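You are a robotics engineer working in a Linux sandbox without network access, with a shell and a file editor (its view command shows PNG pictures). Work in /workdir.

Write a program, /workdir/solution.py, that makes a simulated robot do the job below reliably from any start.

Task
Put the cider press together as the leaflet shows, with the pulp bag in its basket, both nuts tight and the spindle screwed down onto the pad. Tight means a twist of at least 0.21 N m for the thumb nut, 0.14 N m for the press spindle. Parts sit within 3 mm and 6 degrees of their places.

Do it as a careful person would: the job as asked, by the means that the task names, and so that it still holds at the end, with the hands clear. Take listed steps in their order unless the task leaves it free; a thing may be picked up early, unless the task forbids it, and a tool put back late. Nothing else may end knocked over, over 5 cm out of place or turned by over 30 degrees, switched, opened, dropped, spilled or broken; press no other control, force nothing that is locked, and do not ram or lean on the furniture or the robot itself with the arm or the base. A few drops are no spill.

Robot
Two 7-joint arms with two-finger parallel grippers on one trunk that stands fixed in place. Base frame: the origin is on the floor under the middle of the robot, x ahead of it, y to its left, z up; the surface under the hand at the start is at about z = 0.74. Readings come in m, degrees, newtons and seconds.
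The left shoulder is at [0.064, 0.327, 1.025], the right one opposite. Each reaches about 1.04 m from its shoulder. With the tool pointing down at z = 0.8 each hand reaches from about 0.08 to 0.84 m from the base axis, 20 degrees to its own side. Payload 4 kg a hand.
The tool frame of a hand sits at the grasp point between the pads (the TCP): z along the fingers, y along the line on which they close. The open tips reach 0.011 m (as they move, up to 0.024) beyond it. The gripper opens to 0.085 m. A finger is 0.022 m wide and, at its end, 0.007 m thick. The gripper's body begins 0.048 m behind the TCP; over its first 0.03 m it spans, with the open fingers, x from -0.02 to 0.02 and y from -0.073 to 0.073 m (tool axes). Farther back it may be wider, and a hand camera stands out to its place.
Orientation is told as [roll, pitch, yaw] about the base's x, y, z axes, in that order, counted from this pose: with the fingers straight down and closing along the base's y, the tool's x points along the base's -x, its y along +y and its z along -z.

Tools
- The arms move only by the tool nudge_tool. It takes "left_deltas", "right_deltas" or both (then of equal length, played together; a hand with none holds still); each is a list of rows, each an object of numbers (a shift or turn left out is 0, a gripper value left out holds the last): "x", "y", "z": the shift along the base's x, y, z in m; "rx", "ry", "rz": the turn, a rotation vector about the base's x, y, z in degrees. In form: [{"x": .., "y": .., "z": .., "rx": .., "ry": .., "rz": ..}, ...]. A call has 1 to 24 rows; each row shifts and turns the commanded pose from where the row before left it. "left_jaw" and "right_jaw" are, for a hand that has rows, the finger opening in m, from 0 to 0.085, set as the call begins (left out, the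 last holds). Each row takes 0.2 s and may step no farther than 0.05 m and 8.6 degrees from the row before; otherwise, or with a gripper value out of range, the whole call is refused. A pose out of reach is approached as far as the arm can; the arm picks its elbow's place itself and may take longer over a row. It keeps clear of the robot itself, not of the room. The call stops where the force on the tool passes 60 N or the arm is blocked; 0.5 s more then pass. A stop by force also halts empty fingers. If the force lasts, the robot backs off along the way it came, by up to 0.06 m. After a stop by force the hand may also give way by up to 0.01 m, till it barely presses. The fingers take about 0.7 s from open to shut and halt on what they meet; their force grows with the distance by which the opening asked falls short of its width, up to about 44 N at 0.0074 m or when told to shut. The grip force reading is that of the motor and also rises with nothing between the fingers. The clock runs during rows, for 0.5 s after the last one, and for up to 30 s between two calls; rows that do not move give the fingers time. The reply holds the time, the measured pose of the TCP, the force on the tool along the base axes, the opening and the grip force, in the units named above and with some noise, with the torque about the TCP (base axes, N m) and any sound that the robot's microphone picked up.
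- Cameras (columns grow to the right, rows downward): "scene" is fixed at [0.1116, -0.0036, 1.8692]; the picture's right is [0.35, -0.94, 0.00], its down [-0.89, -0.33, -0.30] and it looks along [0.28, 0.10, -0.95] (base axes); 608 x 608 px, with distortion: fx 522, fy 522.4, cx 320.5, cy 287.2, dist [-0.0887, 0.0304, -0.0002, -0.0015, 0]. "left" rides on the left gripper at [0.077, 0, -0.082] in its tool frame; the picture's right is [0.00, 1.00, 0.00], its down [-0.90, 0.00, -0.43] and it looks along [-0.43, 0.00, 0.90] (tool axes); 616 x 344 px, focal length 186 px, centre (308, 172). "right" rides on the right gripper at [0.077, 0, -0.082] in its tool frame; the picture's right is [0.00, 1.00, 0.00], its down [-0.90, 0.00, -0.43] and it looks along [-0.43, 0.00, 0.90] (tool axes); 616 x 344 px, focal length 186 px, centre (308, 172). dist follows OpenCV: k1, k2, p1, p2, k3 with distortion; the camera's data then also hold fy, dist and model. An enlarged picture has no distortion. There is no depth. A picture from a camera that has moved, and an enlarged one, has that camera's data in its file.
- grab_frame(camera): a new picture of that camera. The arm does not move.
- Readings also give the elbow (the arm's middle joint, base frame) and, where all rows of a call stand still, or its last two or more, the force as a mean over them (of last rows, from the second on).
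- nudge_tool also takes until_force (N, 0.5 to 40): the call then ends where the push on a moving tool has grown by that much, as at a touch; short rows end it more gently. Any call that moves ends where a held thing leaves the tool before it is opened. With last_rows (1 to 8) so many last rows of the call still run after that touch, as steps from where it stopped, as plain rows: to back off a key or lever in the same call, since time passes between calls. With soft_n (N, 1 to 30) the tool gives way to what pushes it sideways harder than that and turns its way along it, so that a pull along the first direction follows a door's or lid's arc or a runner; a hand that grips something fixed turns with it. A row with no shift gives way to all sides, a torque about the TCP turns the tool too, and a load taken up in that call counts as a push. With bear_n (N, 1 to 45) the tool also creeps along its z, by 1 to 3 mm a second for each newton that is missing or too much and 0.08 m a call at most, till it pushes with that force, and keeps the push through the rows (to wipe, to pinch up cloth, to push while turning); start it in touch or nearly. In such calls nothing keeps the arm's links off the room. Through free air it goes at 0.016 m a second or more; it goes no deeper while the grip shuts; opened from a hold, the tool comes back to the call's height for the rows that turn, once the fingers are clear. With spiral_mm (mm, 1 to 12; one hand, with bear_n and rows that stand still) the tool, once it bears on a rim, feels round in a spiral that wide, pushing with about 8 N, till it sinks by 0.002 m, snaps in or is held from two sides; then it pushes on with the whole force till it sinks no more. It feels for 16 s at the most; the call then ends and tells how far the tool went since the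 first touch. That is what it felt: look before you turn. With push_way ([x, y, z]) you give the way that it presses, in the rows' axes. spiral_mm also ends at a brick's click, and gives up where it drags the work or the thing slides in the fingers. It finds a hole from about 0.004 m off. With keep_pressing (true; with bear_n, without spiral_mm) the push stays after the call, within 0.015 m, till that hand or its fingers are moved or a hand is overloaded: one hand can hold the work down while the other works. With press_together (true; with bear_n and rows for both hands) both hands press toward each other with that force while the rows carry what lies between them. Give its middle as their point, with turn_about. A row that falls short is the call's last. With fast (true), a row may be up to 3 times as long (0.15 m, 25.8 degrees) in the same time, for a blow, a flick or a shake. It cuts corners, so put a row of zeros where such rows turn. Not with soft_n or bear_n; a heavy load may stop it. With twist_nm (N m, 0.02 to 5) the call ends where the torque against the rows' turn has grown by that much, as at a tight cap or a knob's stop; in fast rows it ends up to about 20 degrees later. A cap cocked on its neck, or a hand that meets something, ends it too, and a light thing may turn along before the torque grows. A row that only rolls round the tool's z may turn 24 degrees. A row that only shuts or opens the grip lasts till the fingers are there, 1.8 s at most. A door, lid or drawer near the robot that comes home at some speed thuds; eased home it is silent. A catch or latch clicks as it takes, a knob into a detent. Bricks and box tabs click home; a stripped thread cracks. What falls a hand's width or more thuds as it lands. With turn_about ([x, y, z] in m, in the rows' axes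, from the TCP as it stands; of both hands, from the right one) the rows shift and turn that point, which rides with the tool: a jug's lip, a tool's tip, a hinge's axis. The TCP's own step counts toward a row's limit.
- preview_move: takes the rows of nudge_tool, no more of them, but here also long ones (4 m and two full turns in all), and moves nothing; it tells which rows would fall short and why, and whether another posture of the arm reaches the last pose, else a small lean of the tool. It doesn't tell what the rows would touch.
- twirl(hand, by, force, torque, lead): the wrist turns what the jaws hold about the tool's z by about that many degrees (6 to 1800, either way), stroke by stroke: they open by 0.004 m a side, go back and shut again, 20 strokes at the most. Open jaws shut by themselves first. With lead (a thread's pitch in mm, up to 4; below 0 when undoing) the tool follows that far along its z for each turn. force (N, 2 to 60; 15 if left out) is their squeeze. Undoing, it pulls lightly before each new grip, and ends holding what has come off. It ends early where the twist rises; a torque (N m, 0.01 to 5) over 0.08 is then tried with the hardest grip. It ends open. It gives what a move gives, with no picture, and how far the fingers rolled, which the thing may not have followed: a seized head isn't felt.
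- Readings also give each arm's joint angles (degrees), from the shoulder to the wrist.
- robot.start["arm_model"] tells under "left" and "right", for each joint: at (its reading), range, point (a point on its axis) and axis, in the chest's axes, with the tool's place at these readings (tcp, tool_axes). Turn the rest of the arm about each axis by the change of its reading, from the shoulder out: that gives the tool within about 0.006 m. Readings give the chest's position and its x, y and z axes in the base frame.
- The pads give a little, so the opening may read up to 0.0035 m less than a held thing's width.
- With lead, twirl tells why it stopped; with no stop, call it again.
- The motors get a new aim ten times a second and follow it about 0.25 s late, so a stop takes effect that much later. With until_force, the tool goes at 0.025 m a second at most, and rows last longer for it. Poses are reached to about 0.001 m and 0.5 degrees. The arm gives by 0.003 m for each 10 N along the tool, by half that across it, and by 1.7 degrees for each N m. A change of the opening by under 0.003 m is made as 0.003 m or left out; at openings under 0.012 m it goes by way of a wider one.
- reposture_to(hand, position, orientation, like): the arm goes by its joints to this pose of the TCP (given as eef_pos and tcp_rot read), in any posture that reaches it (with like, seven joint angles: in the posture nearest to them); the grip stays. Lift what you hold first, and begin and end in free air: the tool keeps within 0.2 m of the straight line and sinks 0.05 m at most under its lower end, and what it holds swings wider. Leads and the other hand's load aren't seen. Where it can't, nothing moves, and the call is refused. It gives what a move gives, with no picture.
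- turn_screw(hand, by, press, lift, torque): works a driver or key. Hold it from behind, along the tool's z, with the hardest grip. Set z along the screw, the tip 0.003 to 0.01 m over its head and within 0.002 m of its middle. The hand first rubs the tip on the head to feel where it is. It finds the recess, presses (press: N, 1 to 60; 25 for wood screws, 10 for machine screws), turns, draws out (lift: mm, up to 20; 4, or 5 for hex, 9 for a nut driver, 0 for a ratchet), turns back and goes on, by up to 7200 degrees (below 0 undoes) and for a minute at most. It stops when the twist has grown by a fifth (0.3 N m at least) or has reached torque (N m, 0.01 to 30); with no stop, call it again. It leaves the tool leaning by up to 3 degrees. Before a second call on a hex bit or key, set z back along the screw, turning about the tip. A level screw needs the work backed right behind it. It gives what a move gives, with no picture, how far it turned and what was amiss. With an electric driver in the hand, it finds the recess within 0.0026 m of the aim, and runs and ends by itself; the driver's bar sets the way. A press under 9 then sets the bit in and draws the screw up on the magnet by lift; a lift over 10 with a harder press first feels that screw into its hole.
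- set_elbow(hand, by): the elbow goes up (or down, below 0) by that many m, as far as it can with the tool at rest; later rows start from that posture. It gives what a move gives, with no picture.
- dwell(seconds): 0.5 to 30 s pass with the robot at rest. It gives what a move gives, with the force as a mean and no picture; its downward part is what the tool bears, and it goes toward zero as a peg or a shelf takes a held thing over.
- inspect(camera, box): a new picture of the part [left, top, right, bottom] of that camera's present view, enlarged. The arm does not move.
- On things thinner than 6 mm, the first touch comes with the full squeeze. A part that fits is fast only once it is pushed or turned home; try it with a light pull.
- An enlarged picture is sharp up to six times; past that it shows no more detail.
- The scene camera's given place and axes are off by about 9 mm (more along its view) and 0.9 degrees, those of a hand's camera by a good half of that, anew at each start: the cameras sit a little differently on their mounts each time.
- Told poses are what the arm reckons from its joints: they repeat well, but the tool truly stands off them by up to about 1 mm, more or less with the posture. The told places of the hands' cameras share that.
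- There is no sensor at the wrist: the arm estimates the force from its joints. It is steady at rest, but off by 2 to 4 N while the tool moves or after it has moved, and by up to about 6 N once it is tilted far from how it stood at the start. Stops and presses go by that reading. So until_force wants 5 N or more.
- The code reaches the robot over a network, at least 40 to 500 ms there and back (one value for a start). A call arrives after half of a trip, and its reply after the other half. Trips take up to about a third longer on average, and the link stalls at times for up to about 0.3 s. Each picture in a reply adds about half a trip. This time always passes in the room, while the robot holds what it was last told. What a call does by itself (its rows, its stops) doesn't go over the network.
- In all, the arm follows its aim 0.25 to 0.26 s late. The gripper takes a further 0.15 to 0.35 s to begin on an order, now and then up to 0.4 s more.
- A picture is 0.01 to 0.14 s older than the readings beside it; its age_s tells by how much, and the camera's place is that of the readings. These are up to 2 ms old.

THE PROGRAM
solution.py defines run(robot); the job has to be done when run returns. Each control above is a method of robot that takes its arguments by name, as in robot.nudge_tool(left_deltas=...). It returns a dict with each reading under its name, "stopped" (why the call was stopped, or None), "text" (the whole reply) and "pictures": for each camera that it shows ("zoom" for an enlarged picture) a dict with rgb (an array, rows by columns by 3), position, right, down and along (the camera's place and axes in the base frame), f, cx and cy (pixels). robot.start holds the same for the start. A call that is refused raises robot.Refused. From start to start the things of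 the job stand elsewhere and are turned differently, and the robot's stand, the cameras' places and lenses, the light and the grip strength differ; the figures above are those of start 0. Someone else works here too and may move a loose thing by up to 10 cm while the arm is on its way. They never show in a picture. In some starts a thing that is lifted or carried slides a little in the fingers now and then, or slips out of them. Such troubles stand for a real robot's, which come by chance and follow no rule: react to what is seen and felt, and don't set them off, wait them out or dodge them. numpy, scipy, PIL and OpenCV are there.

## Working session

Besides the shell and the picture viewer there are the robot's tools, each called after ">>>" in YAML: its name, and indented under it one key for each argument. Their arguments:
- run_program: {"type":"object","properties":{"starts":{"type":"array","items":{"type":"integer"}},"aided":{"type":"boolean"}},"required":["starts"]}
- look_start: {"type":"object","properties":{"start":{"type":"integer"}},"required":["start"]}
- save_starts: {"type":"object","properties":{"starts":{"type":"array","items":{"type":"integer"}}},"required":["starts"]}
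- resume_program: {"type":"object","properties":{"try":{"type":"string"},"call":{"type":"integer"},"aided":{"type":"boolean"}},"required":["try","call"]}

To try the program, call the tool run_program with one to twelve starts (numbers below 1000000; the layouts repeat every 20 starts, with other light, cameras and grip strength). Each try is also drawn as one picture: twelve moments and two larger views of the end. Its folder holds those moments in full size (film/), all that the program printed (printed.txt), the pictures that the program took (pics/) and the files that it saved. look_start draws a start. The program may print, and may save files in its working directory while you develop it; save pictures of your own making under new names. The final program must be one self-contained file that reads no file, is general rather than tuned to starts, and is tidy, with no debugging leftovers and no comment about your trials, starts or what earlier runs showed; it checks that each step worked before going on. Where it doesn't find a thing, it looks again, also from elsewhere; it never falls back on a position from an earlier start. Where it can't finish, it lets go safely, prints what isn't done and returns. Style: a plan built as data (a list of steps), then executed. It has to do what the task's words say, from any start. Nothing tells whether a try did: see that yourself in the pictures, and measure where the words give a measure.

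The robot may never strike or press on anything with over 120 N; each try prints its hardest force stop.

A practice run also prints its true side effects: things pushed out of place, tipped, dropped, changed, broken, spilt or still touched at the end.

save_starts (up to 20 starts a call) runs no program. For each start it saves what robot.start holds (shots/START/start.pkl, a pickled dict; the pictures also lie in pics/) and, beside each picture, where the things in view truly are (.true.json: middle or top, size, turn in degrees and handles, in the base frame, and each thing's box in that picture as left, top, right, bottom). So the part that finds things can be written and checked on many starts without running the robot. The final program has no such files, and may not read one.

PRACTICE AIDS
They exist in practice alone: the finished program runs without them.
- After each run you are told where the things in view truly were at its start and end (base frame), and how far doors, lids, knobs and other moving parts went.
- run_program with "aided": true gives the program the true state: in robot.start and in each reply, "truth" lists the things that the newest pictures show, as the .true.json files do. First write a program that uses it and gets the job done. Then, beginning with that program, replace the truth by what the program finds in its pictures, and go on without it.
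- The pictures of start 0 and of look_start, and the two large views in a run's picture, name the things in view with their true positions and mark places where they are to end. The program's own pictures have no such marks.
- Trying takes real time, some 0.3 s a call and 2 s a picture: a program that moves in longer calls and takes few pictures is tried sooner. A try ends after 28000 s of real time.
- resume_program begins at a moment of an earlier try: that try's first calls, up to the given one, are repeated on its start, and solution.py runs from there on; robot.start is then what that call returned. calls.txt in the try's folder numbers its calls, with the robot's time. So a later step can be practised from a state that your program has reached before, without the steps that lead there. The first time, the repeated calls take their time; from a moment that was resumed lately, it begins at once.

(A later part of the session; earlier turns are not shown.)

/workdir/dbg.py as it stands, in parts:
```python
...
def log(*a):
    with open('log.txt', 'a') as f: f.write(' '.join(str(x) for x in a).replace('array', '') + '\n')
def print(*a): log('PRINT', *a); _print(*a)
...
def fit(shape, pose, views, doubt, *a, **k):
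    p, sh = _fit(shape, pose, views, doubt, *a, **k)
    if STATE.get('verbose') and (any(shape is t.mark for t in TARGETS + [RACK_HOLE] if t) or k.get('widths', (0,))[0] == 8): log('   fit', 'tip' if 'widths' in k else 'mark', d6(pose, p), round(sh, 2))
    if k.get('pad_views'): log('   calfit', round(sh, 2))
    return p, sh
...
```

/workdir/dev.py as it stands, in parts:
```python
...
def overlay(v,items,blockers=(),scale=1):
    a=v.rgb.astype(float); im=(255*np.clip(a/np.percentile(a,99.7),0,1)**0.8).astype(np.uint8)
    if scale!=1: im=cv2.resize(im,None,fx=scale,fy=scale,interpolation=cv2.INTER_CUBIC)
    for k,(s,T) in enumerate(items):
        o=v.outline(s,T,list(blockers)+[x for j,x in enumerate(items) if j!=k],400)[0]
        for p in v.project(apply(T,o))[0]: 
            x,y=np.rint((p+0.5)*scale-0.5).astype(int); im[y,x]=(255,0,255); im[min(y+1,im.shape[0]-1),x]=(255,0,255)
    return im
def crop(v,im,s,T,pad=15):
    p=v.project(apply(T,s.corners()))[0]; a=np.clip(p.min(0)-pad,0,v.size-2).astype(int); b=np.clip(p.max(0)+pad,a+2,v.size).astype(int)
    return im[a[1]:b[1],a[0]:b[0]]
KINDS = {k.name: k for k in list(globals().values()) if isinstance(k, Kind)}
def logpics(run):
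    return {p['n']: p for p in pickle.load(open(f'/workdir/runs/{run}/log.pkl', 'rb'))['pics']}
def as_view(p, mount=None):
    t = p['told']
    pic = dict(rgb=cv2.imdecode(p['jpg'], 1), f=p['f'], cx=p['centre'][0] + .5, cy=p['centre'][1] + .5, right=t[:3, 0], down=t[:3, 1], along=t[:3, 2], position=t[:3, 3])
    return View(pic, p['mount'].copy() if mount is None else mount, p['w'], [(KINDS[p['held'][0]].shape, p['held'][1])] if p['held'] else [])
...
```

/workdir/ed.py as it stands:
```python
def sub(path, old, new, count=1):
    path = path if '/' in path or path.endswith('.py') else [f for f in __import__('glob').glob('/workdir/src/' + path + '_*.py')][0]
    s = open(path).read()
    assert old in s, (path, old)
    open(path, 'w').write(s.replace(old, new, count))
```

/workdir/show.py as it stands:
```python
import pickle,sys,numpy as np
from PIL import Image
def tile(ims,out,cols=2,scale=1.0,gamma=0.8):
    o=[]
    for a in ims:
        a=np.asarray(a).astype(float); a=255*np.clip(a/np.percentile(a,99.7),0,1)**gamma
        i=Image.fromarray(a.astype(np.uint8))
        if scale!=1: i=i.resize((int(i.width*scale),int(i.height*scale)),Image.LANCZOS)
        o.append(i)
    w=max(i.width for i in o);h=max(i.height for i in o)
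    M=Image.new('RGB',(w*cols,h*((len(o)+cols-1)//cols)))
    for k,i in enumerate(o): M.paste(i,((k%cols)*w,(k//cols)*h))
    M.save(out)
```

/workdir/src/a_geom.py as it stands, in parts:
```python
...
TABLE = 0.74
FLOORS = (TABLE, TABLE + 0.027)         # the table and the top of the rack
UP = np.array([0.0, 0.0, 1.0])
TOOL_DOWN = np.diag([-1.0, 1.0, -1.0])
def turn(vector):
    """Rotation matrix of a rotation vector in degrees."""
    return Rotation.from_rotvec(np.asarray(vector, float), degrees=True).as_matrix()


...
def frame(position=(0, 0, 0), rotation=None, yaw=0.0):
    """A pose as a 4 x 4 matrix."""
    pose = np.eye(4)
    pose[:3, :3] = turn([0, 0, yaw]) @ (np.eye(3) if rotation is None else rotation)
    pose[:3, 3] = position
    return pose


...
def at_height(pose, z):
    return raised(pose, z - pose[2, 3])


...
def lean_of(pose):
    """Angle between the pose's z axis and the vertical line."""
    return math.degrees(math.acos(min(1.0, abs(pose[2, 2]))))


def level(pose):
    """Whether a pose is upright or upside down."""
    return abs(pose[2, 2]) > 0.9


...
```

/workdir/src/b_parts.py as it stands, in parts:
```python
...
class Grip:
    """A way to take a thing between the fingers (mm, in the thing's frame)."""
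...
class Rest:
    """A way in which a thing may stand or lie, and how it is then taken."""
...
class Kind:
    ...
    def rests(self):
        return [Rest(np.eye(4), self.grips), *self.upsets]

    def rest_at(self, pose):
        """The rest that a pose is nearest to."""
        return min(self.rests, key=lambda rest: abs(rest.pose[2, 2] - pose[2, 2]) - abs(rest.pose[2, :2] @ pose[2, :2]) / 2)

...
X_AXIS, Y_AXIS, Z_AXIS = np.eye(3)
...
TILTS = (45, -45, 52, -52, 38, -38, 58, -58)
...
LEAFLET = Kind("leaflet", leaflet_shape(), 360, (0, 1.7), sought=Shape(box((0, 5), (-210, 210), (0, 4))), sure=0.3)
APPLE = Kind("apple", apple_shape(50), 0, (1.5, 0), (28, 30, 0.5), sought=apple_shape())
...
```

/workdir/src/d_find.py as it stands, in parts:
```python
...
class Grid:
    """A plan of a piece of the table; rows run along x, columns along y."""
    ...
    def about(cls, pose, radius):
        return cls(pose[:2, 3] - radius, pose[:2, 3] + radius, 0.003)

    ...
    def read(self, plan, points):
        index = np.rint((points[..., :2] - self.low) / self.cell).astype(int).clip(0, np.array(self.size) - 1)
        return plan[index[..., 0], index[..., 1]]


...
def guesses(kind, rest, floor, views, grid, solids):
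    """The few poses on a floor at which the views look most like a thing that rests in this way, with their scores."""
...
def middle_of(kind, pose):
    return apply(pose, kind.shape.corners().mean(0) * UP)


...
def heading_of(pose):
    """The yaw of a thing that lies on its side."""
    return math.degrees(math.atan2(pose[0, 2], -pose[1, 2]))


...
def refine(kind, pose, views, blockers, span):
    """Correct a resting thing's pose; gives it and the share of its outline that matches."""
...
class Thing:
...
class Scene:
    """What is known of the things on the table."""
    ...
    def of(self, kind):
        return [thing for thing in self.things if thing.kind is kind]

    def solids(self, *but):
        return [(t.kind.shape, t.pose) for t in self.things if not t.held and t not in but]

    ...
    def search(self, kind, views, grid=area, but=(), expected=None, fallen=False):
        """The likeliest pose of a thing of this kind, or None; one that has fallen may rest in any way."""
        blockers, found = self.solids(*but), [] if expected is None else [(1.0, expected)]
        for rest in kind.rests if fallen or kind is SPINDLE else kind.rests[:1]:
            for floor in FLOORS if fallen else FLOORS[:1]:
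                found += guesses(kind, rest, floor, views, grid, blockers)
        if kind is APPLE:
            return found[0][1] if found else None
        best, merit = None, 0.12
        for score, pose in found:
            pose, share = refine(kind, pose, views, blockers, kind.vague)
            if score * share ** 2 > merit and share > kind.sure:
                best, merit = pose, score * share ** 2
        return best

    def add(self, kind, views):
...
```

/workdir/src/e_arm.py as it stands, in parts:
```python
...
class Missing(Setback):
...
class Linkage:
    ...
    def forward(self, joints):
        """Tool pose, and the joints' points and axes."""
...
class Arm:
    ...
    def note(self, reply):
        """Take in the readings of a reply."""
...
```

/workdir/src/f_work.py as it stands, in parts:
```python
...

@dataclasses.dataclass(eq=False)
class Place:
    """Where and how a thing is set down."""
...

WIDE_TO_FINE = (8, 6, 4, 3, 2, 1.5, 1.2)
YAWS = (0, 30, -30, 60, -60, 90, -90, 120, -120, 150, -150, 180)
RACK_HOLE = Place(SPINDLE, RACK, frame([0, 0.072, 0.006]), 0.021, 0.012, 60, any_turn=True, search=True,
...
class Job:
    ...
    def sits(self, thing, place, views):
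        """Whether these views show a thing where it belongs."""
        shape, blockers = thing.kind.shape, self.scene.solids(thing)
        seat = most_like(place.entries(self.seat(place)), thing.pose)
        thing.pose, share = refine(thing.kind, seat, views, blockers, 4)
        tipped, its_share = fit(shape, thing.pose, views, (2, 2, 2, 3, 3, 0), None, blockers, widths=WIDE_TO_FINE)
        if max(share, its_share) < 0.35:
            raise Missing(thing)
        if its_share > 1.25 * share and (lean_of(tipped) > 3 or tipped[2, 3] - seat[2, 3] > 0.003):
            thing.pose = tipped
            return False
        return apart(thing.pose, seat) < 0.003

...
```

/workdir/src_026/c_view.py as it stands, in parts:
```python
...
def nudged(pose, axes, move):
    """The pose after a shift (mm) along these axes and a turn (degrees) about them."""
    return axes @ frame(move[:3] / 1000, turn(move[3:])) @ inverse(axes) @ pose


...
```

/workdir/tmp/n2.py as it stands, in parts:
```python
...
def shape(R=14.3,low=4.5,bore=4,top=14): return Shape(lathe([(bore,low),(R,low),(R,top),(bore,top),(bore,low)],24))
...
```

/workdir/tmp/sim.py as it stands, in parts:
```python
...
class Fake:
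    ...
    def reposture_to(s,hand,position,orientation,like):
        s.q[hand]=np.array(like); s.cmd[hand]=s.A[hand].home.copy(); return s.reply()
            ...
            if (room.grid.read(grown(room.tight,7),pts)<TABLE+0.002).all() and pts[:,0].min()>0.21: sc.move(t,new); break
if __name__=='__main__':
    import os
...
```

```bash
cd /workdir && for s in 41 43 45 46 49 54; do echo == $s; grep -E '^(INDUCED|SEEK|CHOOSE|PRINT)' runs/029_start$s/log.txt | tail -n 9 | cut -c1-190; done
```

```text
== 41
PRINT start the spindle on its thread: the spindle cannot be taken as it lies
SEEK spindle [0.436 0.202 0.74 ] 106 0 
PRINT start the spindle on its thread: the spindle cannot be taken as it lies
SEEK spindle [0.445 0.485 0.767] 84 0 
CHOOSE spindle left (0, 0, 85) yaw 113 lean 0 final 0.0s
PRINT start the spindle on its thread: the spindle is not where it should be
SEEK spindle [0.434 0.221 0.74 ] 102 0 
PRINT start the spindle on its thread: the spindle cannot be taken as it lies
PRINT Stopped: the spindle cannot be taken as it lies. Not done: start the spindle on its thread; tighten the spindle; take the hands away
== 43
CHOOSE pulp bag left (0, 0, 88) yaw 180 lean 0 final 0.1s
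INDUCED pulp bag 10 of 15 [0.372 0.221 0.887]
PRINT put the pulp bag in the basket: the pulp bag slipped out of the fingers
PRINT put the pulp bag in the basket: the pulp bag is not where it should be
PRINT put the pulp bag in the basket: the pulp bag is not where it should be
PRINT put the pulp bag in the basket: the pulp bag is not where it should be
PRINT put the pulp bag in the basket: the pulp bag is not where it should be
PRINT put the pulp bag in the basket: the pulp bag is not where it should be
PRINT Stopped: the pulp bag is not where it should be. Not done: put the pulp bag in the basket; lay the pressing plate on the bag; set the pressure pad on the plate; lay the cross beam over
== 45
SEEK thumb nut [ 0.597 -0.275  0.74 ] 0 0 true-est [ 24.7 -61.3  97. ] yaw 0.0 tilt 0 c [0.622, -0.336, 0.844]
CHOOSE thumb nut right (0, 0, 14) yaw -150 lean 0 final 0.1s
CHOOSE thumb nut right (0, 0, 9.1) yaw -150 lean 58 ('stage', ([ 0.48  , -0.283 ,  0.7543]), 90) 0.2s
PRINT start the first thumb nut on its thread: it found no way there; nothing moved
PRINT start the first thumb nut on its thread: it found no way there; nothing moved
PRINT start the first thumb nut on its thread: it found no way there; nothing moved
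PRINT start the first thumb nut on its thread: it found no way there; nothing moved
PRINT start the first thumb nut on its thread: it found no way there; nothing moved
PRINT Stopped: it found no way there; nothing moved. Not done: start the first thumb nut on its thread; tighten the first thumb nut; start the second thumb nut on its thread; tighten the sec
== 46
CHOOSE pulp bag left (0, 0, 88) yaw 165 lean 0 final 0.1s
INDUCED pulp bag 12 of 17 [0.439 0.075 0.915]
PRINT put the pulp bag in the basket: the pulp bag slipped out of the fingers
PRINT put the pulp bag in the basket: the pulp bag is not where it should be
PRINT put the pulp bag in the basket: the pulp bag is not where it should be
PRINT put the pulp bag in the basket: the pulp bag is not where it should be
PRINT put the pulp bag in the basket: the pulp bag is not where it should be
PRINT put the pulp bag in the basket: the pulp bag is not where it should be
PRINT Stopped: the pulp bag is not where it should be. Not done: put the pulp bag in the basket; lay the pressing plate on the bag; set the pressure pad on the plate; lay the cross beam over
== 49
SEEK pulp bag [0.382 0.436 0.74 ] 0 0 true-est [0.  0.1 0. ] yaw 0.0 tilt 0 c [0.382, 0.436, 0.784]
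CHOOSE pulp bag left (0, 0, 88) yaw 180 lean 0 final 0.0s
CHOOSE pressing plate right (0, 0, 30) yaw 180 lean 0 final 0.1s
INDUCED pressing plate 13 of 18 [ 0.392 -0.08   0.934]
PRINT lay the pressing plate on the bag: the pressing plate slipped out of the fingers
PRINT lay the pressing plate on the bag: the pressing plate is not where it should be
PRINT lay the pressing plate on the bag: the pressing plate is not where it should be
PRINT lay the pressing plate on the bag: the pressing plate is not where it should be
PRINT lay the pressing plate on the bag: the pressing plate is not where it should be
== 54
CHOOSE pressing plate right (0, 0, 30) yaw -135 lean 0 final 0.0s
PRINT lay the pressing plate on the bag: the fingers met something on their way to the pressing plate
CHOOSE pressing plate right (0, 0, 30) yaw -60 lean 0 final 0.1s
PRINT lay the pressing plate on the bag: the fingers met something on their way to the pressing plate
CHOOSE pressing plate right (0, 0, 30) yaw 135 lean 0 final 0.1s
PRINT lay the pressing plate on the bag: the pressing plate is not where it should be
PRINT lay the pressing plate on the bag: the pressing plate is not where it should be
PRINT lay the pressing plate on the bag: the pressing plate is not where it should be
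PRINT Stopped: the pressing plate is not where it should be. Not done: lay the pressing plate on the bag; set the pressure pad on the plate; lay the cross beam over the studs; start the firs
```

```bash
cd /workdir && for s in 41 42 43 44 45 46 47 48 49 50 53 54; do d=runs/029_start$s; echo $s $(stat -c '%y' $d/solution.py $d/log.txt $d/film $d | cut -c12-19) $(ls $d/pics | wc -l) $(du -sm $d/pics | cut -f1)MB $(du -sk $d/log.pkl 2>/dev/null| cut -f1); done; ls runs/029_start49/pics | tail -4; free -m; df -h /workdir | tail -1; ulimit -a | grep -E 'mem|file|cpu'
```

```text
41 21:00:29 21:23:29 21:23:51 21:23:51 356 52MB 52356
42 21:00:13 21:24:52 21:25:14 21:25:14 386 51MB 51516
43 21:00:29 21:16:21 21:16:36 21:16:36 286 44MB 44692
44 20:59:50 21:22:38 21:23:00 21:23:00 366 53MB 54364
45 20:59:49 21:19:23 21:19:47 21:19:47 290 46MB 45912
46 21:00:29 21:16:52 21:17:07 21:17:07 280 40MB 40840
47 20:59:50 21:26:57 21:27:21 21:27:21 380 57MB 56592
48 21:00:12 21:27:19 21:27:45 21:27:45 400 57MB 58760
49 20:59:50 21:09:31 21:15:38 21:15:38 288 43MB
50 21:00:08 21:25:10 21:25:32 21:25:32 402 61MB 61276
53 21:00:13 21:22:12 21:22:34 21:22:34 346 53MB 53368
54 21:00:26 21:16:04 21:16:18 21:16:18 254 41MB 40632
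477_zoom.json
477_zoom.png
480_zoom.json
480_zoom.png
               total        used        free      shared  buff/cache   available
Mem:            3984         350        3679          13         158        3634
Swap:              0           0           0
/dev/vda        252G  6.8G   75G   9% /
core file size              (blocks, -c) 0
file size                   (blocks, -f) unlimited
max locked memory           (kbytes, -l) 8192
max memory size             (kbytes, -m) unlimited
open files                          (-n) 20000
cpu time                   (seconds, -t) unlimited
virtual memory              (kbytes, -v) unlimited
file locks                          (-x) unlimited
```

```bash
cd /workdir && cat > tmp/v5.py <<'EOF'
from dev import *
import re
# v5.py run:substring[:k] : k-th picture after the last log line holding the substring
ims=[]
for a in sys.argv[1:]:
    run,key,k=(a.split(':')+['0'])[:3]
    L=open(f'runs/{run}/log.txt').read().split('\n'); Q=logpics(run)
    i=[i for i,l in enumerate(L) if key in l and 'Stopped' not in l][-1]
    n=[int(l.split()[0][1:]) for l in L[i:] if ' inspec' in l][int(k)]
    print(a,n); ims.append(overlay(as_view(Q[n]),[]))
tile(ims,'tmp/o.png',2,1,1)
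EOF
./py tmp/v5.py 029_start41:INDUCED 029_start41:INDUCED:1 029_start43:INDUCED 029_start46:INDUCED 029_start54:INDUCED 029_start54:INDUCED:3; grep -n -B14 -m1 'found no way' runs/029_start45/log.txt | grep -v -E 'refine|guess' | cut -c1-230
```

```text
029_start41:INDUCED 550
029_start41:INDUCED:1 552
029_start43:INDUCED 324
029_start46:INDUCED 305
029_start54:INDUCED 327
029_start54:INDUCED:3 339
742-LOCATE thumb nut [-0.1  0.1  0.   0.   0.   0. ] true-est [ 24.  -61.9  97. ] yaw 0.0 tilt 0 c [0.622, -0.336, 0.844] 0.7s
743-#472 nudge_ r deltas=12r[6.5,-24.6,-93.0,-6.5,-53.7,73.7] jaw=0.044 t=777.3 p=[584.4 -282.3 786.5] e=[-1.5 -1.2 -0.4][0.3 -0.2 0.1] F=[-1 2 -1] Tz=-0.28 w=43.9 q=[-10 56 8 132 45 -68 0]
744-#473 nudge_ r deltas=1r[0.0,0.0,0.0,0.0,0.0,-0.0] jaw=0.044 t=778.4 p=[584.5 -282.6 786. ] e=[-1.4 -1.5 -0.9][0.3 -0.1 -0.1] F=[-1 1 -1] Tz=-0.27 w=43.9 q=[-10 56 8 132 45 -68 0]
745-#474 nudge_ r deltas=2r[0.0,0.0,-6.1,0.0,0.0,0.0] until_force=8 t=779.8 p=[584.5 -282.1 779.4] e=[-1.4 -1. -1.4][0.3 -0. 0. ] F=[-1 1 -1] Tz=-0.09 w=43.9 q=[-10 57 8 131 44 -69 1]
746-#475 nudge_ r deltas=5r[0.0,0.0,-17.5,0.0,0.0,0.0] until_force=8 t=781.7 p=[584.5 -282.4 762.6] e=[-1.4 -1.3 -0.7][0.3 -0.2 -0.1] F=[0 0 -1] Tz=-0.08 w=43.9 q=[-10 60 8 130 43 -70 2]
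747-#476 nudge_ r deltas=1r[1.1,1.0,0.6,-0.3,0.1,0.0] t=782.8 p=[585.4 -281.7 763.5] e=[-1.7 -1.6 -0.4][0.5 -0.2 -0.1] F=[-1 0 0] Tz=-0.07 w=43.9 q=[-10 60 8 130 43 -70 2]
748-#477 nudge_ r deltas=1r[0.4,0.5,-0.1,-0.2,0.1,0.0] t=783.9 p=[586.4 -281.1 763.2] e=[-1.1 -1.5 -0.6][0.3 -0.2 0.1] F=[-1 1 0] Tz=-0.12 w=43.9 q=[-10 60 8 130 43 -70 2]
749-#478 nudge_ r deltas=1r[0.0,0.0,0.0,0.0,0.0,0.0] jaw=0.0 t=785.6 p=[586.3 -281.1 763.4] e=[-1.2 -1.5 -0.4][0.4 -0.1 0.2] F=[-1 1 0] Tz=-0.2 w=26.8 q=[-10 60 8 130 43 -70 2]
750-#479 nudge_ r deltas=3r[0.0,0.0,30.0,0.0,0.0,0.0] t=787.2 p=[586.1 -281. 793. ] e=[-1.4 -1.4 -0.8][0.3 -0.2 0.1] F=[-1 0 -1] Tz=-0.2 w=26.8 q=[-10 54 8 132 45 -66 0]
751-#480 nudge_ r deltas=12r[0.0,0.0,287.0,0.0,0.0,0.0] t=790.7 p=[586. -281.1 1079.6] e=[-0.1 -0.1 -0.4][-0.1 0.1 0. ] F=[0 2 0] Tz=-0.29 w=26.8 q=[-13 9 3 120 94 -38 -67]
752:PRINT start the first thumb nut on its thread: it found no way there; nothing moved
```

View /workdir/tmp/o.png

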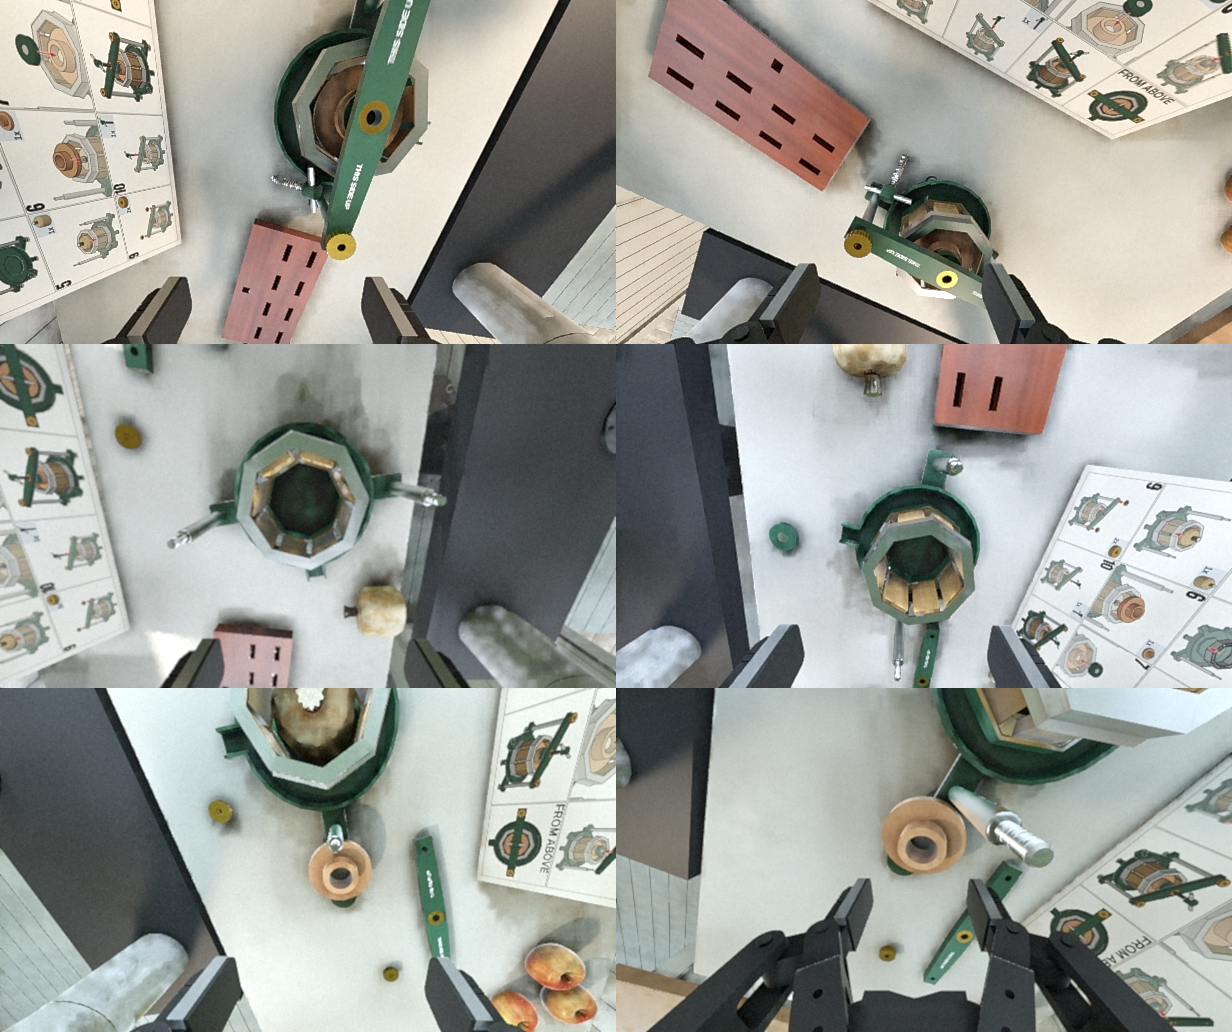

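```bash
cd /workdir && cp -r src src_029 && cat > tmp/e4.py <<'EOF'
from ed import sub
sub('d', """    scores = np.array([cv2.filter2D(plan[..., k], -1, stencil[..., k], borderType=cv2.BORDER_CONSTANT)
                       for _, stencil in turns for k in range(3)]).reshape(len(turns), 3, *grid.size)
    scores = np.tensordot(np.float32(kind.cues)[[0, 1, 1]], scores, (0, 1))
    best, spacing = scores.max(0) * free, 0.07 if kind in (LEAFLET, APPLE) else 0.025
    for _ in range(8 if kind is LEAFLET else 5):
        row, column = map(int, np.unravel_index(best.argmax(), grid.size))
        if best[row, column] > 0.45:
            place = frame([*(grid.low + np.array([row, column]) * grid.cell), floor])
            yield float(best[row, column]), place @ turns[scores[:, row, column].argmax()][0]
""", """    plan *= np.float32(kind.cues)[[0, 1, 1]]
    best, which = np.zeros(grid.size, np.float32), np.zeros(grid.size, int)
    for index, (_, stencil) in enumerate(turns):
        score = free * sum(cv2.filter2D(plan[..., k], -1, stencil[..., k], borderType=cv2.BORDER_CONSTANT) for k in range(3))
        which[score > best] = index
        best = np.maximum(best, score)
    spacing = 0.07 if kind in (LEAFLET, APPLE) else 0.025
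    for _ in range(8 if kind is LEAFLET else 5):
        row, column = map(int, np.unravel_index(best.argmax(), grid.size))
        if best[row, column] > 0.45:
            place = frame([*(grid.low + np.array([row, column]) * grid.cell), floor])
            yield float(best[row, column]), place @ turns[which[row, column]][0]
""")
sub('d', "np.uint8(np.abs(relief - floor) > 0.002)", "np.uint8(relief > floor + 0.005 * (floor > TABLE) + 0.002)")
sub('e', """        if np.abs(self.joints - self.home_joints).max() > 12:
            angles = Rotation.from_matrix(self.home[:3, :3] @ TOOL_DOWN).as_euler("xyz", degrees=True)
            self.note(self.robot.reposture_to(hand=self.side, position=(self.home[:3, 3] + self.offset).tolist(),
                                              orientation=angles.tolist(), like=self.home_joints.tolist()))
            self.aim = self.pose
""", """        count = math.ceil((np.abs(self.joints - self.home_joints).max() - 12) / 50)
        for joints in np.linspace(self.joints, self.home_joints, count + 1)[1:]:
            pose = self.linkage.forward(joints)[0]
            position = at_height(pose, max(pose[2, 3], self.home[2, 3]))[:3, 3] + self.offset
            angles = Rotation.from_matrix(pose[:3, :3] @ TOOL_DOWN).as_euler("xyz", degrees=True)
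            self.note(self.robot.reposture_to(hand=self.side, position=position.tolist(), orientation=angles.tolist(),
                                              like=joints.tolist()))
            self.aim = self.pose
""")
sub('b', """           [Grip((0, 0, 88), Y_AXIS, 20, 38, 20)], vague=28)""", """           [Grip((0, 0, 88), Y_AXIS, 20, 38, 20)],
           [Rest(frame([0, 0.044, 0.041], turn([90, 0, 0])), aslant_or_straight((0, 0, 80), 20, 38, 12))], vague=28)""")
sub('b', """             [Grip((0, 0, 30), Y_AXIS, 50, 62, 15.5)])""", """             [Grip((0, 0, 30), Y_AXIS, 50, 62, 15.5)],
             [Rest(frame([0, 0.015, 0.0465], turn([90, 0, 0])), aslant_or_straight((0, 0, 24), 50, 62, 10)),
              Rest(frame(UP * 0.0302, turn([0, 180, 0])), aslant_or_straight((31.6, 0, 0), 29.7, 40, 10))])""")
sub('b', """def disc_upsets(low, high, width, opening):
    \"\"\"A disc whose rim lies between these heights: on its side, and upside down.\"\"\"
    grips = [Grip((0, 0, (low + high) / 2), X_AXIS, width, opening, 9.5, pitches) for pitches in (TILTS, (0,))]
""", """def aslant_or_straight(point, width, opening, depth):
    \"\"\"A slanting grip, with which a thing can be given a quarter turn, and a straight one to carry it elsewhere.\"\"\"
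    return [Grip(point, X_AXIS, width, opening, depth, pitches) for pitches in (TILTS, (0, 16, -16))]


def disc_upsets(low, high, width, opening):
    \"\"\"A disc whose rim lies between these heights: on its side, and upside down.\"\"\"
    grips = aslant_or_straight((0, 0, (low + high) / 2), width, opening, 9.5)
""")
EOF
./py tmp/e4.py; ./py tmp/mem.py | tail -2; cat > tmp/fall.py <<'EOF'
from dev import *
import time
def case(run,name,k=0,key='INDUCED',count=2):
    L=open(f'runs/{run}/log.txt').read().split('\n'); Q=logpics(run)
    i=[i for i,l in enumerate(L) if key in l and name in l and 'Stopped' not in l][-1]
    ns=[int(l.split()[0][1:]) for l in L[i:] if ' inspec' in l][k:k+count]
    P=[Q[n] for n in ns]; V=[as_view(p) for p in P]
    sc=Scene(); sc.things=[Thing(KINDS[t[0]],t[1]) for t in P[0]['things']]; sc.surveyed=True
    at=np.array(L[i].split('[')[-1].strip(']').split(),float) if key=='INDUCED' else None
    me=min(sc.of(KINDS[name]),key=lambda t:np.linalg.norm(t.pose[:2,3]-at[:2])+0.5*abs(t.pose[2,3]-at[2]))
    return sc,me,V
CASES=[('029_start41','spindle'),('029_start43','pulp bag'),('029_start46','pulp bag'),('029_start54','pressing plate'),('028_start42','stave'),('028_start43','stave'),('028_start45','stave'),('028_start44','stave'),('028_start51','stave'),('028_start46','cross beam')]
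if __name__=='__main__':
    ims=[]
    for run,name in CASES[int(sys.argv[1]):int(sys.argv[2])]:
        sc,me,V=case(run,name); t0=time.time()
        pose=sc.search(me.kind,V,Grid.about(me.pose,0.3),[me],None,True)
        if pose is None: print(run,name,None,f'{time.time()-t0:.1f}s'); ims+=[cv2.resize(overlay(v,[]),(300,168)) for v in V]; continue
        sh=fit(me.kind.shape,pose,V,(.1,.1,.1,0,0,0),None,sc.solids(me),widths=(1.2,))[1]
        print(run,name,middle_of(me.kind,pose),round(lean_of(pose)),me.kind.rests.index(me.kind.rest_at(pose)),round(sh,2),f'{time.time()-t0:.1f}s')
        for v in V:
            c=crop(v,overlay(v,[(me.kind.shape,pose)],sc.solids(me)),me.kind.shape,pose,25); s=min(300/c.shape[1],240/c.shape[0]); ims.append(cv2.resize(c,None,fx=s,fy=s))
    tile(ims,'tmp/o.png',4,1,1)
EOF
./py tmp/fall.py 0 10
```

```text
spindle 225 MB peak 206 now
rooms 235 MB peak 235 now
029_start41 spindle [0.4405 0.2008 0.7825] 0 0 0.51 1.0s
029_start43 pulp bag [0.2863 0.27   0.781 ] 90 1 0.58 1.9s
029_start46 pulp bag [0.4029 0.2119 0.781 ] 90 1 0.56 1.6s
029_start54 pressing plate [ 0.4142 -0.2305  0.7821] 0 0 0.64 1.0s
028_start42 stave [0.5791 0.4064 0.7835] 90 2 0.71 1.7s
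028_start43 stave [0.4667 0.5081 0.7835] 90 2 0.78 1.9s
028_start45 stave [0.4519 0.1491 0.7565] 90 2 0.68 2.0s
028_start44 stave [0.4317 0.1201 0.7445] 90 1 0.82 2.1s
028_start51 stave [0.4622 0.3663 0.7835] 90 2 0.55 1.3s
028_start46 cross beam [ 0.5861 -0.1622  0.748 ] 0 0 0.76 1.6s
```

View /workdir/tmp/o.png

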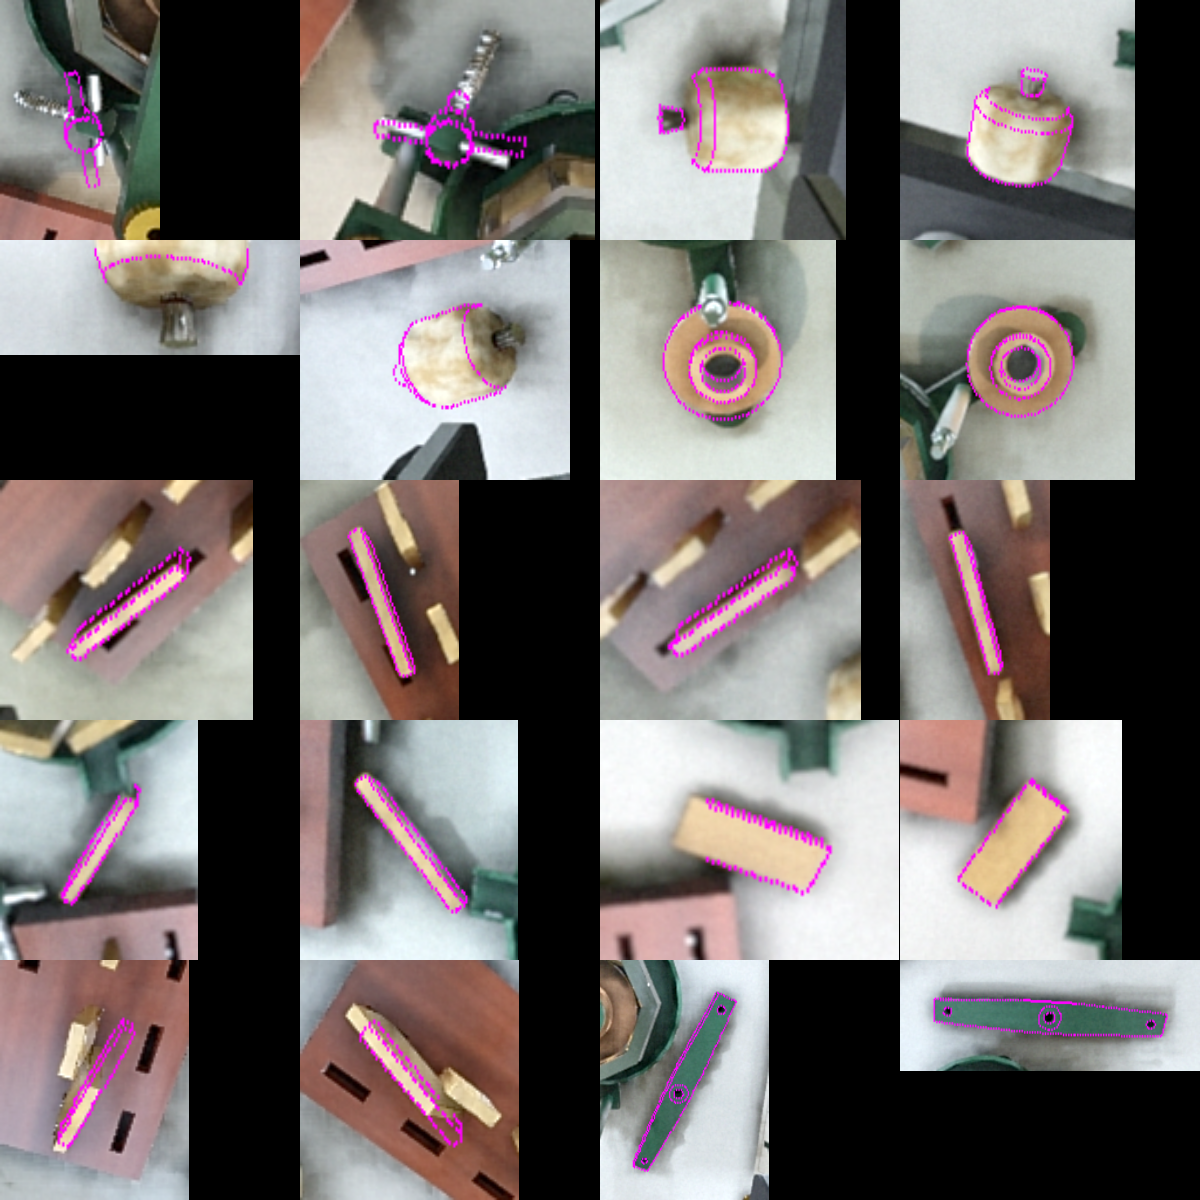

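```bash
cd /workdir && cat > tmp/fall2.py <<'EOF'
from tmp.fall import *
def leaning(kind, pose, views, blockers):
    axes = frame(middle_of(kind, pose), yaw=heading_of(pose))
    tilts = [(x,0) for x in (0,20,-20,40,-40)]+[(0,20),(0,-20)] if not level(pose) else [(0,0),(20,0),(-20,0),(0,20),(0,-20)]
    return max((fit(kind.shape, nudged(pose, axes, np.array([0,0,0,*t,0])), views, (4,4,4,6,6,6), axes, blockers, widths=(8,6,5,4,3,3,2,1.5,1.2)) for t in tilts), key=lambda f:f[1])
ims=[]
for run,name in CASES[int(sys.argv[1]):int(sys.argv[2])]:
    sc,me,V=case(run,name); t0=time.time(); kind=me.kind; bl=sc.solids(me); grid=Grid.about(me.pose,0.3)
    G=[(s,p,kind.rests.index(r)) for r in kind.rests for f in FLOORS for s,p in guesses(kind,r,f,V,grid,bl)]
    G.sort(key=lambda g:-g[0]); out=[]
    for s,p,r in G[:8]:
        a=refine(kind,p,V,bl,kind.vague); b=leaning(kind,p,V,bl)
        out.append((s*b[1]**2,b[0],f'   s={s:.2f} rest{r} flat {middle_of(kind,a[0]).round(3)} {a[1]:.2f} | lean {middle_of(kind,b[0]).round(3)} {lean_of(b[0]):.0f} {b[1]:.2f}'))
    print(run,name,len(G),f'{time.time()-t0:.1f}s'); out.sort(key=lambda o:-o[0]); [print(o[2]) for o in out[:3]]
    pose=out[0][1]
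    for v in V:
        c=crop(v,overlay(v,[(me.kind.shape,pose)],sc.solids(me)),me.kind.shape,pose,25); s=min(240/c.shape[1],200/c.shape[0]); ims.append(cv2.resize(c,None,fx=s,fy=s))
tile(ims,'tmp/o.png',4,1,1)
EOF
./py tmp/fall2.py 0 9
```

```text
029_start41 spindle 3 1.5s
   s=0.53 rest1 flat [0.395 0.206 0.777] 0.56 | lean [0.398 0.206 0.777] 80 0.61
   s=0.64 rest0 flat [0.441 0.201 0.782] 0.51 | lean [0.442 0.201 0.781] 24 0.54
   s=0.45 rest0 flat [0.476 0.431 0.81 ] 0.32 | lean [0.475 0.43  0.811] 3 0.34
029_start43 pulp bag 16 2.8s
   s=0.88 rest0 flat [0.266 0.272 0.784] 0.38 | lean [0.271 0.265 0.79 ] 24 0.43
   s=0.89 rest1 flat [0.286 0.27  0.781] 0.58 | lean [0.288 0.253 0.788] 67 0.40
   s=0.76 rest1 flat [0.281 0.259 0.808] 0.34 | lean [0.293 0.264 0.81 ] 45 0.42
029_start46 pulp bag 14 2.5s
   s=0.90 rest1 flat [0.402 0.192 0.781] 0.48 | lean [0.403 0.189 0.785] 88 0.50
   s=0.73 rest1 flat [0.403 0.212 0.781] 0.55 | lean [0.405 0.208 0.785] 86 0.55
   s=0.87 rest0 flat [0.407 0.197 0.784] 0.43 | lean [0.41  0.194 0.792] 23 0.49
029_start54 pressing plate 6 2.2s
   s=0.97 rest0 flat [ 0.414 -0.231  0.782] 0.64 | lean [ 0.414 -0.232  0.779] 11 0.83
   s=0.80 rest2 flat [ 0.414 -0.23   0.755] 0.68 | lean [ 0.413 -0.229  0.761] 10 0.75
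   s=0.86 rest2 flat [ 0.415 -0.232  0.782] 0.50 | lean [ 0.413 -0.231  0.77 ] 21 0.66
028_start42 stave 16 2.4s
   s=1.19 rest2 flat [0.579 0.406 0.784] 0.71 | lean [0.579 0.407 0.784] 88 0.78
   s=0.80 rest2 flat [0.562 0.371 0.784] 0.57 | lean [0.565 0.38  0.782] 88 0.64
   s=0.73 rest2 flat [0.586 0.421 0.784] 0.54 | lean [0.589 0.428 0.785] 48 0.62
028_start43 stave 19 2.5s
   s=1.12 rest2 flat [0.467 0.508 0.784] 0.78 | lean [0.467 0.508 0.784] 90 0.77
   s=0.78 rest2 flat [0.465 0.499 0.784] 0.72 | lean [0.463 0.485 0.784] 89 0.72
   s=0.74 rest2 flat [0.469 0.52  0.784] 0.70 | lean [0.47  0.528 0.783] 90 0.68
028_start45 stave 22 2.7s
   s=1.41 rest2 flat [0.452 0.149 0.756] 0.68 | lean [0.452 0.149 0.759] 89 0.73
   s=1.18 rest2 flat [0.448 0.14  0.784] 0.66 | lean [0.451 0.144 0.786] 74 0.76
   s=0.89 rest2 flat [0.461 0.159 0.756] 0.58 | lean [0.469 0.168 0.758] 53 0.64
028_start44 stave 24 2.4s
   s=1.15 rest1 flat [0.432 0.12  0.744] 0.82 | lean [0.432 0.121 0.745] 89 0.85
   s=0.93 rest1 flat [0.437 0.108 0.772] 0.52 | lean [0.436 0.113 0.765] 86 0.55
   s=0.59 rest0 flat [0.478 0.103 0.813] 0.35 | lean [0.472 0.099 0.815] 19 0.56
028_start51 stave 12 2.3s
   s=0.92 rest2 flat [0.462 0.366 0.784] 0.54 | lean [0.461 0.38  0.785] 53 0.73
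   s=0.67 rest2 flat [0.462 0.416 0.784] 0.48 | lean [0.461 0.408 0.784] 49 0.68
   s=0.80 rest0 flat [0.47  0.366 0.813] 0.58 | lean [0.47  0.373 0.811] 1 0.61
```

View /workdir/tmp/o.png

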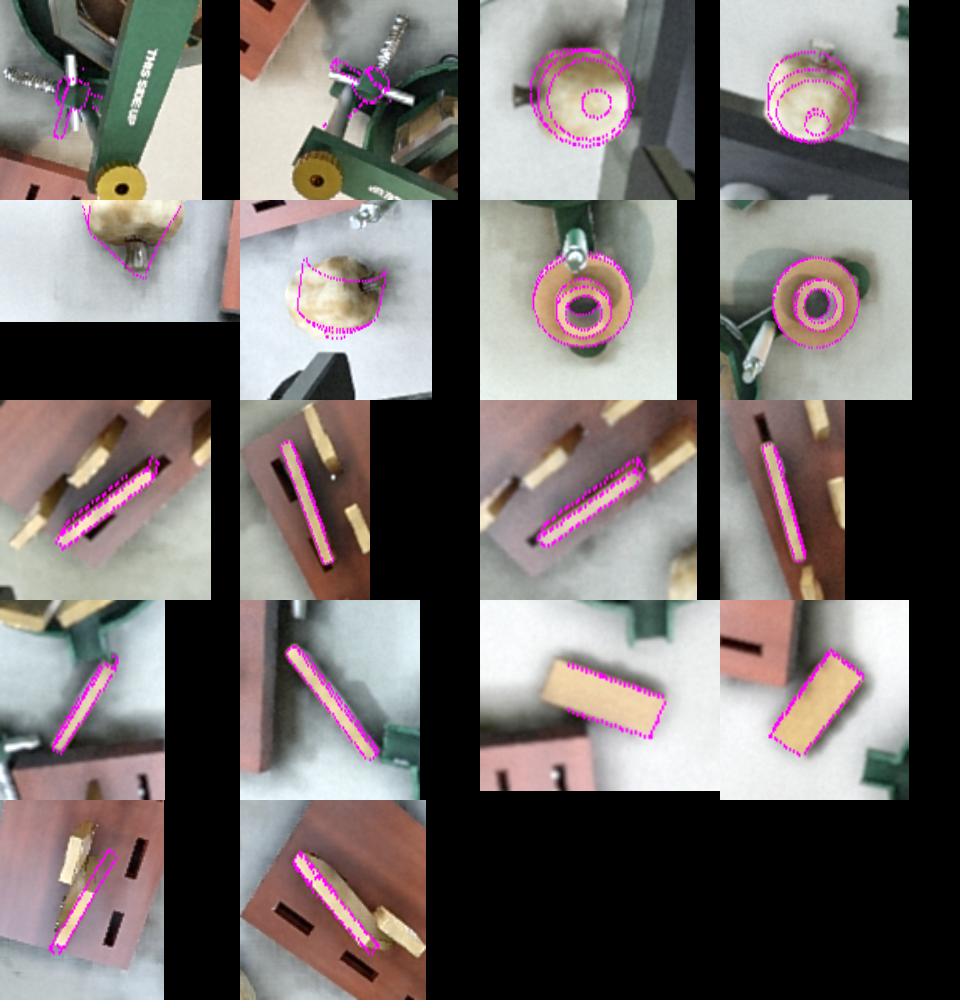

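```bash
cd /workdir && cat > tmp/e5.py <<'EOF'
from ed import sub
sub('d', """            place = frame([*(grid.low + np.array([row, column]) * grid.cell), floor])
            yield float(best[row, column]), place @ turns[which[row, column]][0]
""", """            for yaw in (0,) if level(rest.pose) else (0, 180):
                place = frame([*(grid.low + np.array([row, column]) * grid.cell), floor], yaw=yaw)
                yield float(best[row, column]), place @ turns[which[row, column]][0]
""")
sub('d', """        best, merit = None, 0.12
        for score, pose in found:
            pose, share = refine(kind, pose, views, blockers, kind.vague)
            if score * share ** 2 > merit and share > kind.sure:
                best, merit = pose, score * share ** 2
        return best
""", """        fits = [(score, *refine(kind, pose, views, blockers, kind.vague)) for score, pose in found]
        if fallen and len(views) > 1:
            fits += [(score, *tipped(kind, pose, views, blockers)) for score, pose, _ in fits if level(pose)]
        fits = [(score * share ** 2, pose) for score, pose, share in fits if share > kind.sure]
        return max([(0.12, None), *fits], key=lambda found: found[0])[1]
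""")
sub('d', """@dataclasses.dataclass(eq=False)
class Thing:""", """def tipped(kind, pose, views, blockers):
    \"\"\"The pose of a thing that may be lifted or tilted by what is under it, and a share that allows for this freedom.\"\"\"
    pose, share = fit(kind.shape, pose, views, (2, 2, 2, 3, 3, 0), None, blockers, widths=(8, 6, 4, 3, 2, 1.5, 1.2))
    return pose, share / 1.25


@dataclasses.dataclass(eq=False)
class Thing:""")
sub('f', """        shape, blockers = thing.kind.shape, self.scene.solids(thing)
        seat = most_like""", """        blockers = self.scene.solids(thing)
        seat = most_like""")
sub('f', """        tipped, its_share = fit(shape, thing.pose, views, (2, 2, 2, 3, 3, 0), None, blockers, widths=WIDE_TO_FINE)
        if max(share, its_share) < 0.35:
            raise Missing(thing)
        if its_share > 1.25 * share and (lean_of(tipped) > 3 or tipped[2, 3] - seat[2, 3] > 0.003):
            thing.pose = tipped
""", """        askew, its_share = tipped(thing.kind, thing.pose, views, blockers)
        if share < 0.35 and its_share < 0.28:
            raise Missing(thing)
        if its_share > share and (lean_of(askew) > 3 or askew[2, 3] - seat[2, 3] > 0.003):
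            thing.pose = askew
""")
sub('f', "WIDE_TO_FINE = (8, 6, 4, 3, 2, 1.5, 1.2)\n", "")
EOF
./py tmp/e5.py; ./py tmp/fall.py 0 4; cat > tmp/fall3.py <<'EOF'
"""replay every seek/locate of fallen things in a run set and compare with what was logged"""
from dev import *
import re,time
for d in sorted(glob.glob('runs/'+sys.argv[1]))[int(sys.argv[2])::int(sys.argv[3])]:
    try: Q=logpics(d[5:])
    except Exception: continue
    L=open(d+'/log.txt').read().split('\n'); ns=[]; fell=None; out=[]
    for l in L:
        if ' inspec' in l: ns.append(int(l.split()[0][1:]))
        if l.startswith('PRINT') and 'slipped' in l: fell=l.split(': the ')[-1].split(' slipped')[0]; k=0
        if l.startswith(('SEEK','LOCATE')) and fell and fell in l and k<2:
            k+=1; kind=KINDS[fell]; use=[n for n in ns[-2:] if n>=ns[-1]-3]
            P=[Q[n] for n in use]; V=[as_view(p) for p in P]
            after=[p for n,p in Q.items() if n>use[-1]]
            if not after: continue
            A=[t[1] for t in P[-1]['things']]; i=[i for i,t in enumerate(after[0]['things']) if t[0]==fell and abs(t[1]-A[i]).max()>1e-9]
            if not i: continue
            i=i[0]; sc=Scene(); sc.things=[Thing(KINDS[t[0]],t[1]) for t in P[-1]['things']]; me=sc.things[i]
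            if me.pose[2,3]>0.77 and l.startswith('LOCATE'): continue
            pose=sc.search(kind,V,Grid.about(me.pose,0.3),[me],me.pose if l.startswith('LOCATE') else None,True)
            out.append(f"{l.split()[0][0]}{len(V)} {fell.split()[-1]}:"+('None' if pose is None else f"{(1e3*middle_of(kind,pose)).round().astype(int)} r{kind.rests.index(kind.rest_at(pose))} {lean_of(pose):.0f}d"))
    print(d[5:],'; '.join(out),flush=True)
EOF
(./py tmp/fall3.py '02[69]*' 0 2 > tmp/s0.txt 2>&1 &) ; ./py tmp/fall3.py '02[69]*' 1 2 > tmp/s1.txt 2>&1; sleep 15; cat tmp/s0.txt tmp/s1.txt | sort | grep ':'
```

```text
029_start41 spindle [0.4405 0.2008 0.7825] 0 0 0.51 1.0s
029_start43 pulp bag [0.2863 0.27   0.781 ] 90 1 0.58 2.6s
029_start46 pulp bag [0.4074 0.1818 0.781 ] 90 1 0.6 2.4s
029_start54 pressing plate [ 0.414  -0.232   0.7797] 9 0 0.81 1.2s
026_start20 S2 bag:None; S2 pad:[261 186 748] r0 0d; L2 pad:[262 186 748] r0 0d; S2 beam:[ 595 -200  748] r0 0d; L2 beam:[ 595 -200  748] r0 0d
026_start23 S2 bag:[336 471 784] r0 0d; L2 bag:[336 471 784] r0 0d; S2 nut:[590   8 747] r0 0d; L2 nut:[590   7 747] r0 0d; S2 nut:[382 -56 747] r0 0d; L2 nut:[383 -55 747] r0 0d; S2 nut:[379 -55 747] r0 0d; L2 nut:[379 -54 747] r2 0d; S2 nut:[380 -54 747] r0 0d; L2 nut:[381 -53 747] r2 0d
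026_start28 S2 stave:[523 240 786] r0 0d; L2 stave:[523 239 786] r0 0d
029_start41 S2 plate:[ 317 -258  755] r0 0d; L2 plate:[ 317 -258  755] r0 0d; S2 pad:[550 188 748] r0 0d; L2 pad:[551 188 748] r0 0d; S2 beam:[ 511 -252  748] r0 0d; L2 beam:[ 511 -252  748] r0 0d; S2 nut:[ 393 -146  747] r0 0d; L2 nut:[ 393 -147  747] r0 0d; S2 spindle:[441 201 782] r0 0d; S2 spindle:[436 202 782] r0 0d
029_start42 S2 bag:[414 301 784] r0 0d; L2 bag:[414 301 784] r0 0d; S2 pad:[535 114 748] r2 0d; L2 pad:[533 115 748] r2 0d; S2 nut:[ 723 -237  747] r0 0d; L2 nut:[ 723 -236  747] r0 0d
029_start44 S2 plate:[ 351 -435  755] r0 0d; L2 plate:[ 351 -435  755] r0 0d; S2 nut:[ 585 -180  747] r0 0d; L2 nut:[ 586 -180  747] r0 0d; S2 nut:[ 257 -149  754] r1 90d; L2 nut:[ 257 -149  754] r1 90d
029_start45 S2 hoop:[ 328 -251  750] r0 0d; L2 hoop:[ 328 -250  750] r0 0d; S2 bag:[361 158 784] r0 0d; L2 bag:[361 158 784] r0 0d; S2 pad:[ 523 -191  748] r0 0d; L2 pad:[ 523 -191  748] r0 0d; S2 nut:[ 597 -275  747] r0 0d; L2 nut:[ 598 -274  747] r2 0d
029_start47 S2 plate:[ 375 -314  755] r0 0d; L2 plate:[ 375 -314  755] r0 0d; S2 nut:[ 588 -177  747] r0 0d; L2 nut:[ 590 -177  747] r0 0d; S2 nut:[ 430 -470  747] r0 0d; L2 nut:[ 431 -470  747] r0 0d; S2 spindle:[523 172 750] r1 84d; L2 spindle:[522 171 750] r1 84d
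029_start48 S2 plate:[ 453 -273  755] r0 0d; L2 plate:[ 452 -273  755] r0 0d; S2 nut:[624  47 747] r0 0d; L2 nut:[624  47 747] r2 0d; S2 nut:[448 358 747] r0 0d; L2 nut:[448 358 747] r0 0d; S2 nut:[ 766 -269  747] r0 0d; L2 nut:[ 766 -269  747] r0 0d; S2 nut:[ 572 -105  747] r0 0d; L2 nut:[ 574 -105  747] r0 0d; S2 spindle:[698 282 777] r1 84d
029_start50 S2 nut:[ 322 -333  774] r0 0d; L2 nut:[ 570 -152  747] r2 0d; S2 nut:[ 310 -211  747] r0 0d; L2 nut:[ 311 -211  747] r0 0d; S2 spindle:[531 158 750] r1 84d; L2 spindle:[530 158 750] r1 84d
029_start53 S2 nut:[600 147 747] r0 0d; L2 nut:[600 148 744] r0 3d; S2 nut:[ 311 -205  747] r0 0d; L2 nut:[ 312 -205  747] r0 0d
029_start54 S2 plate:[ 414 -232  780] r0 9d; L2 plate:[ 414 -232  779] r0 10d
```

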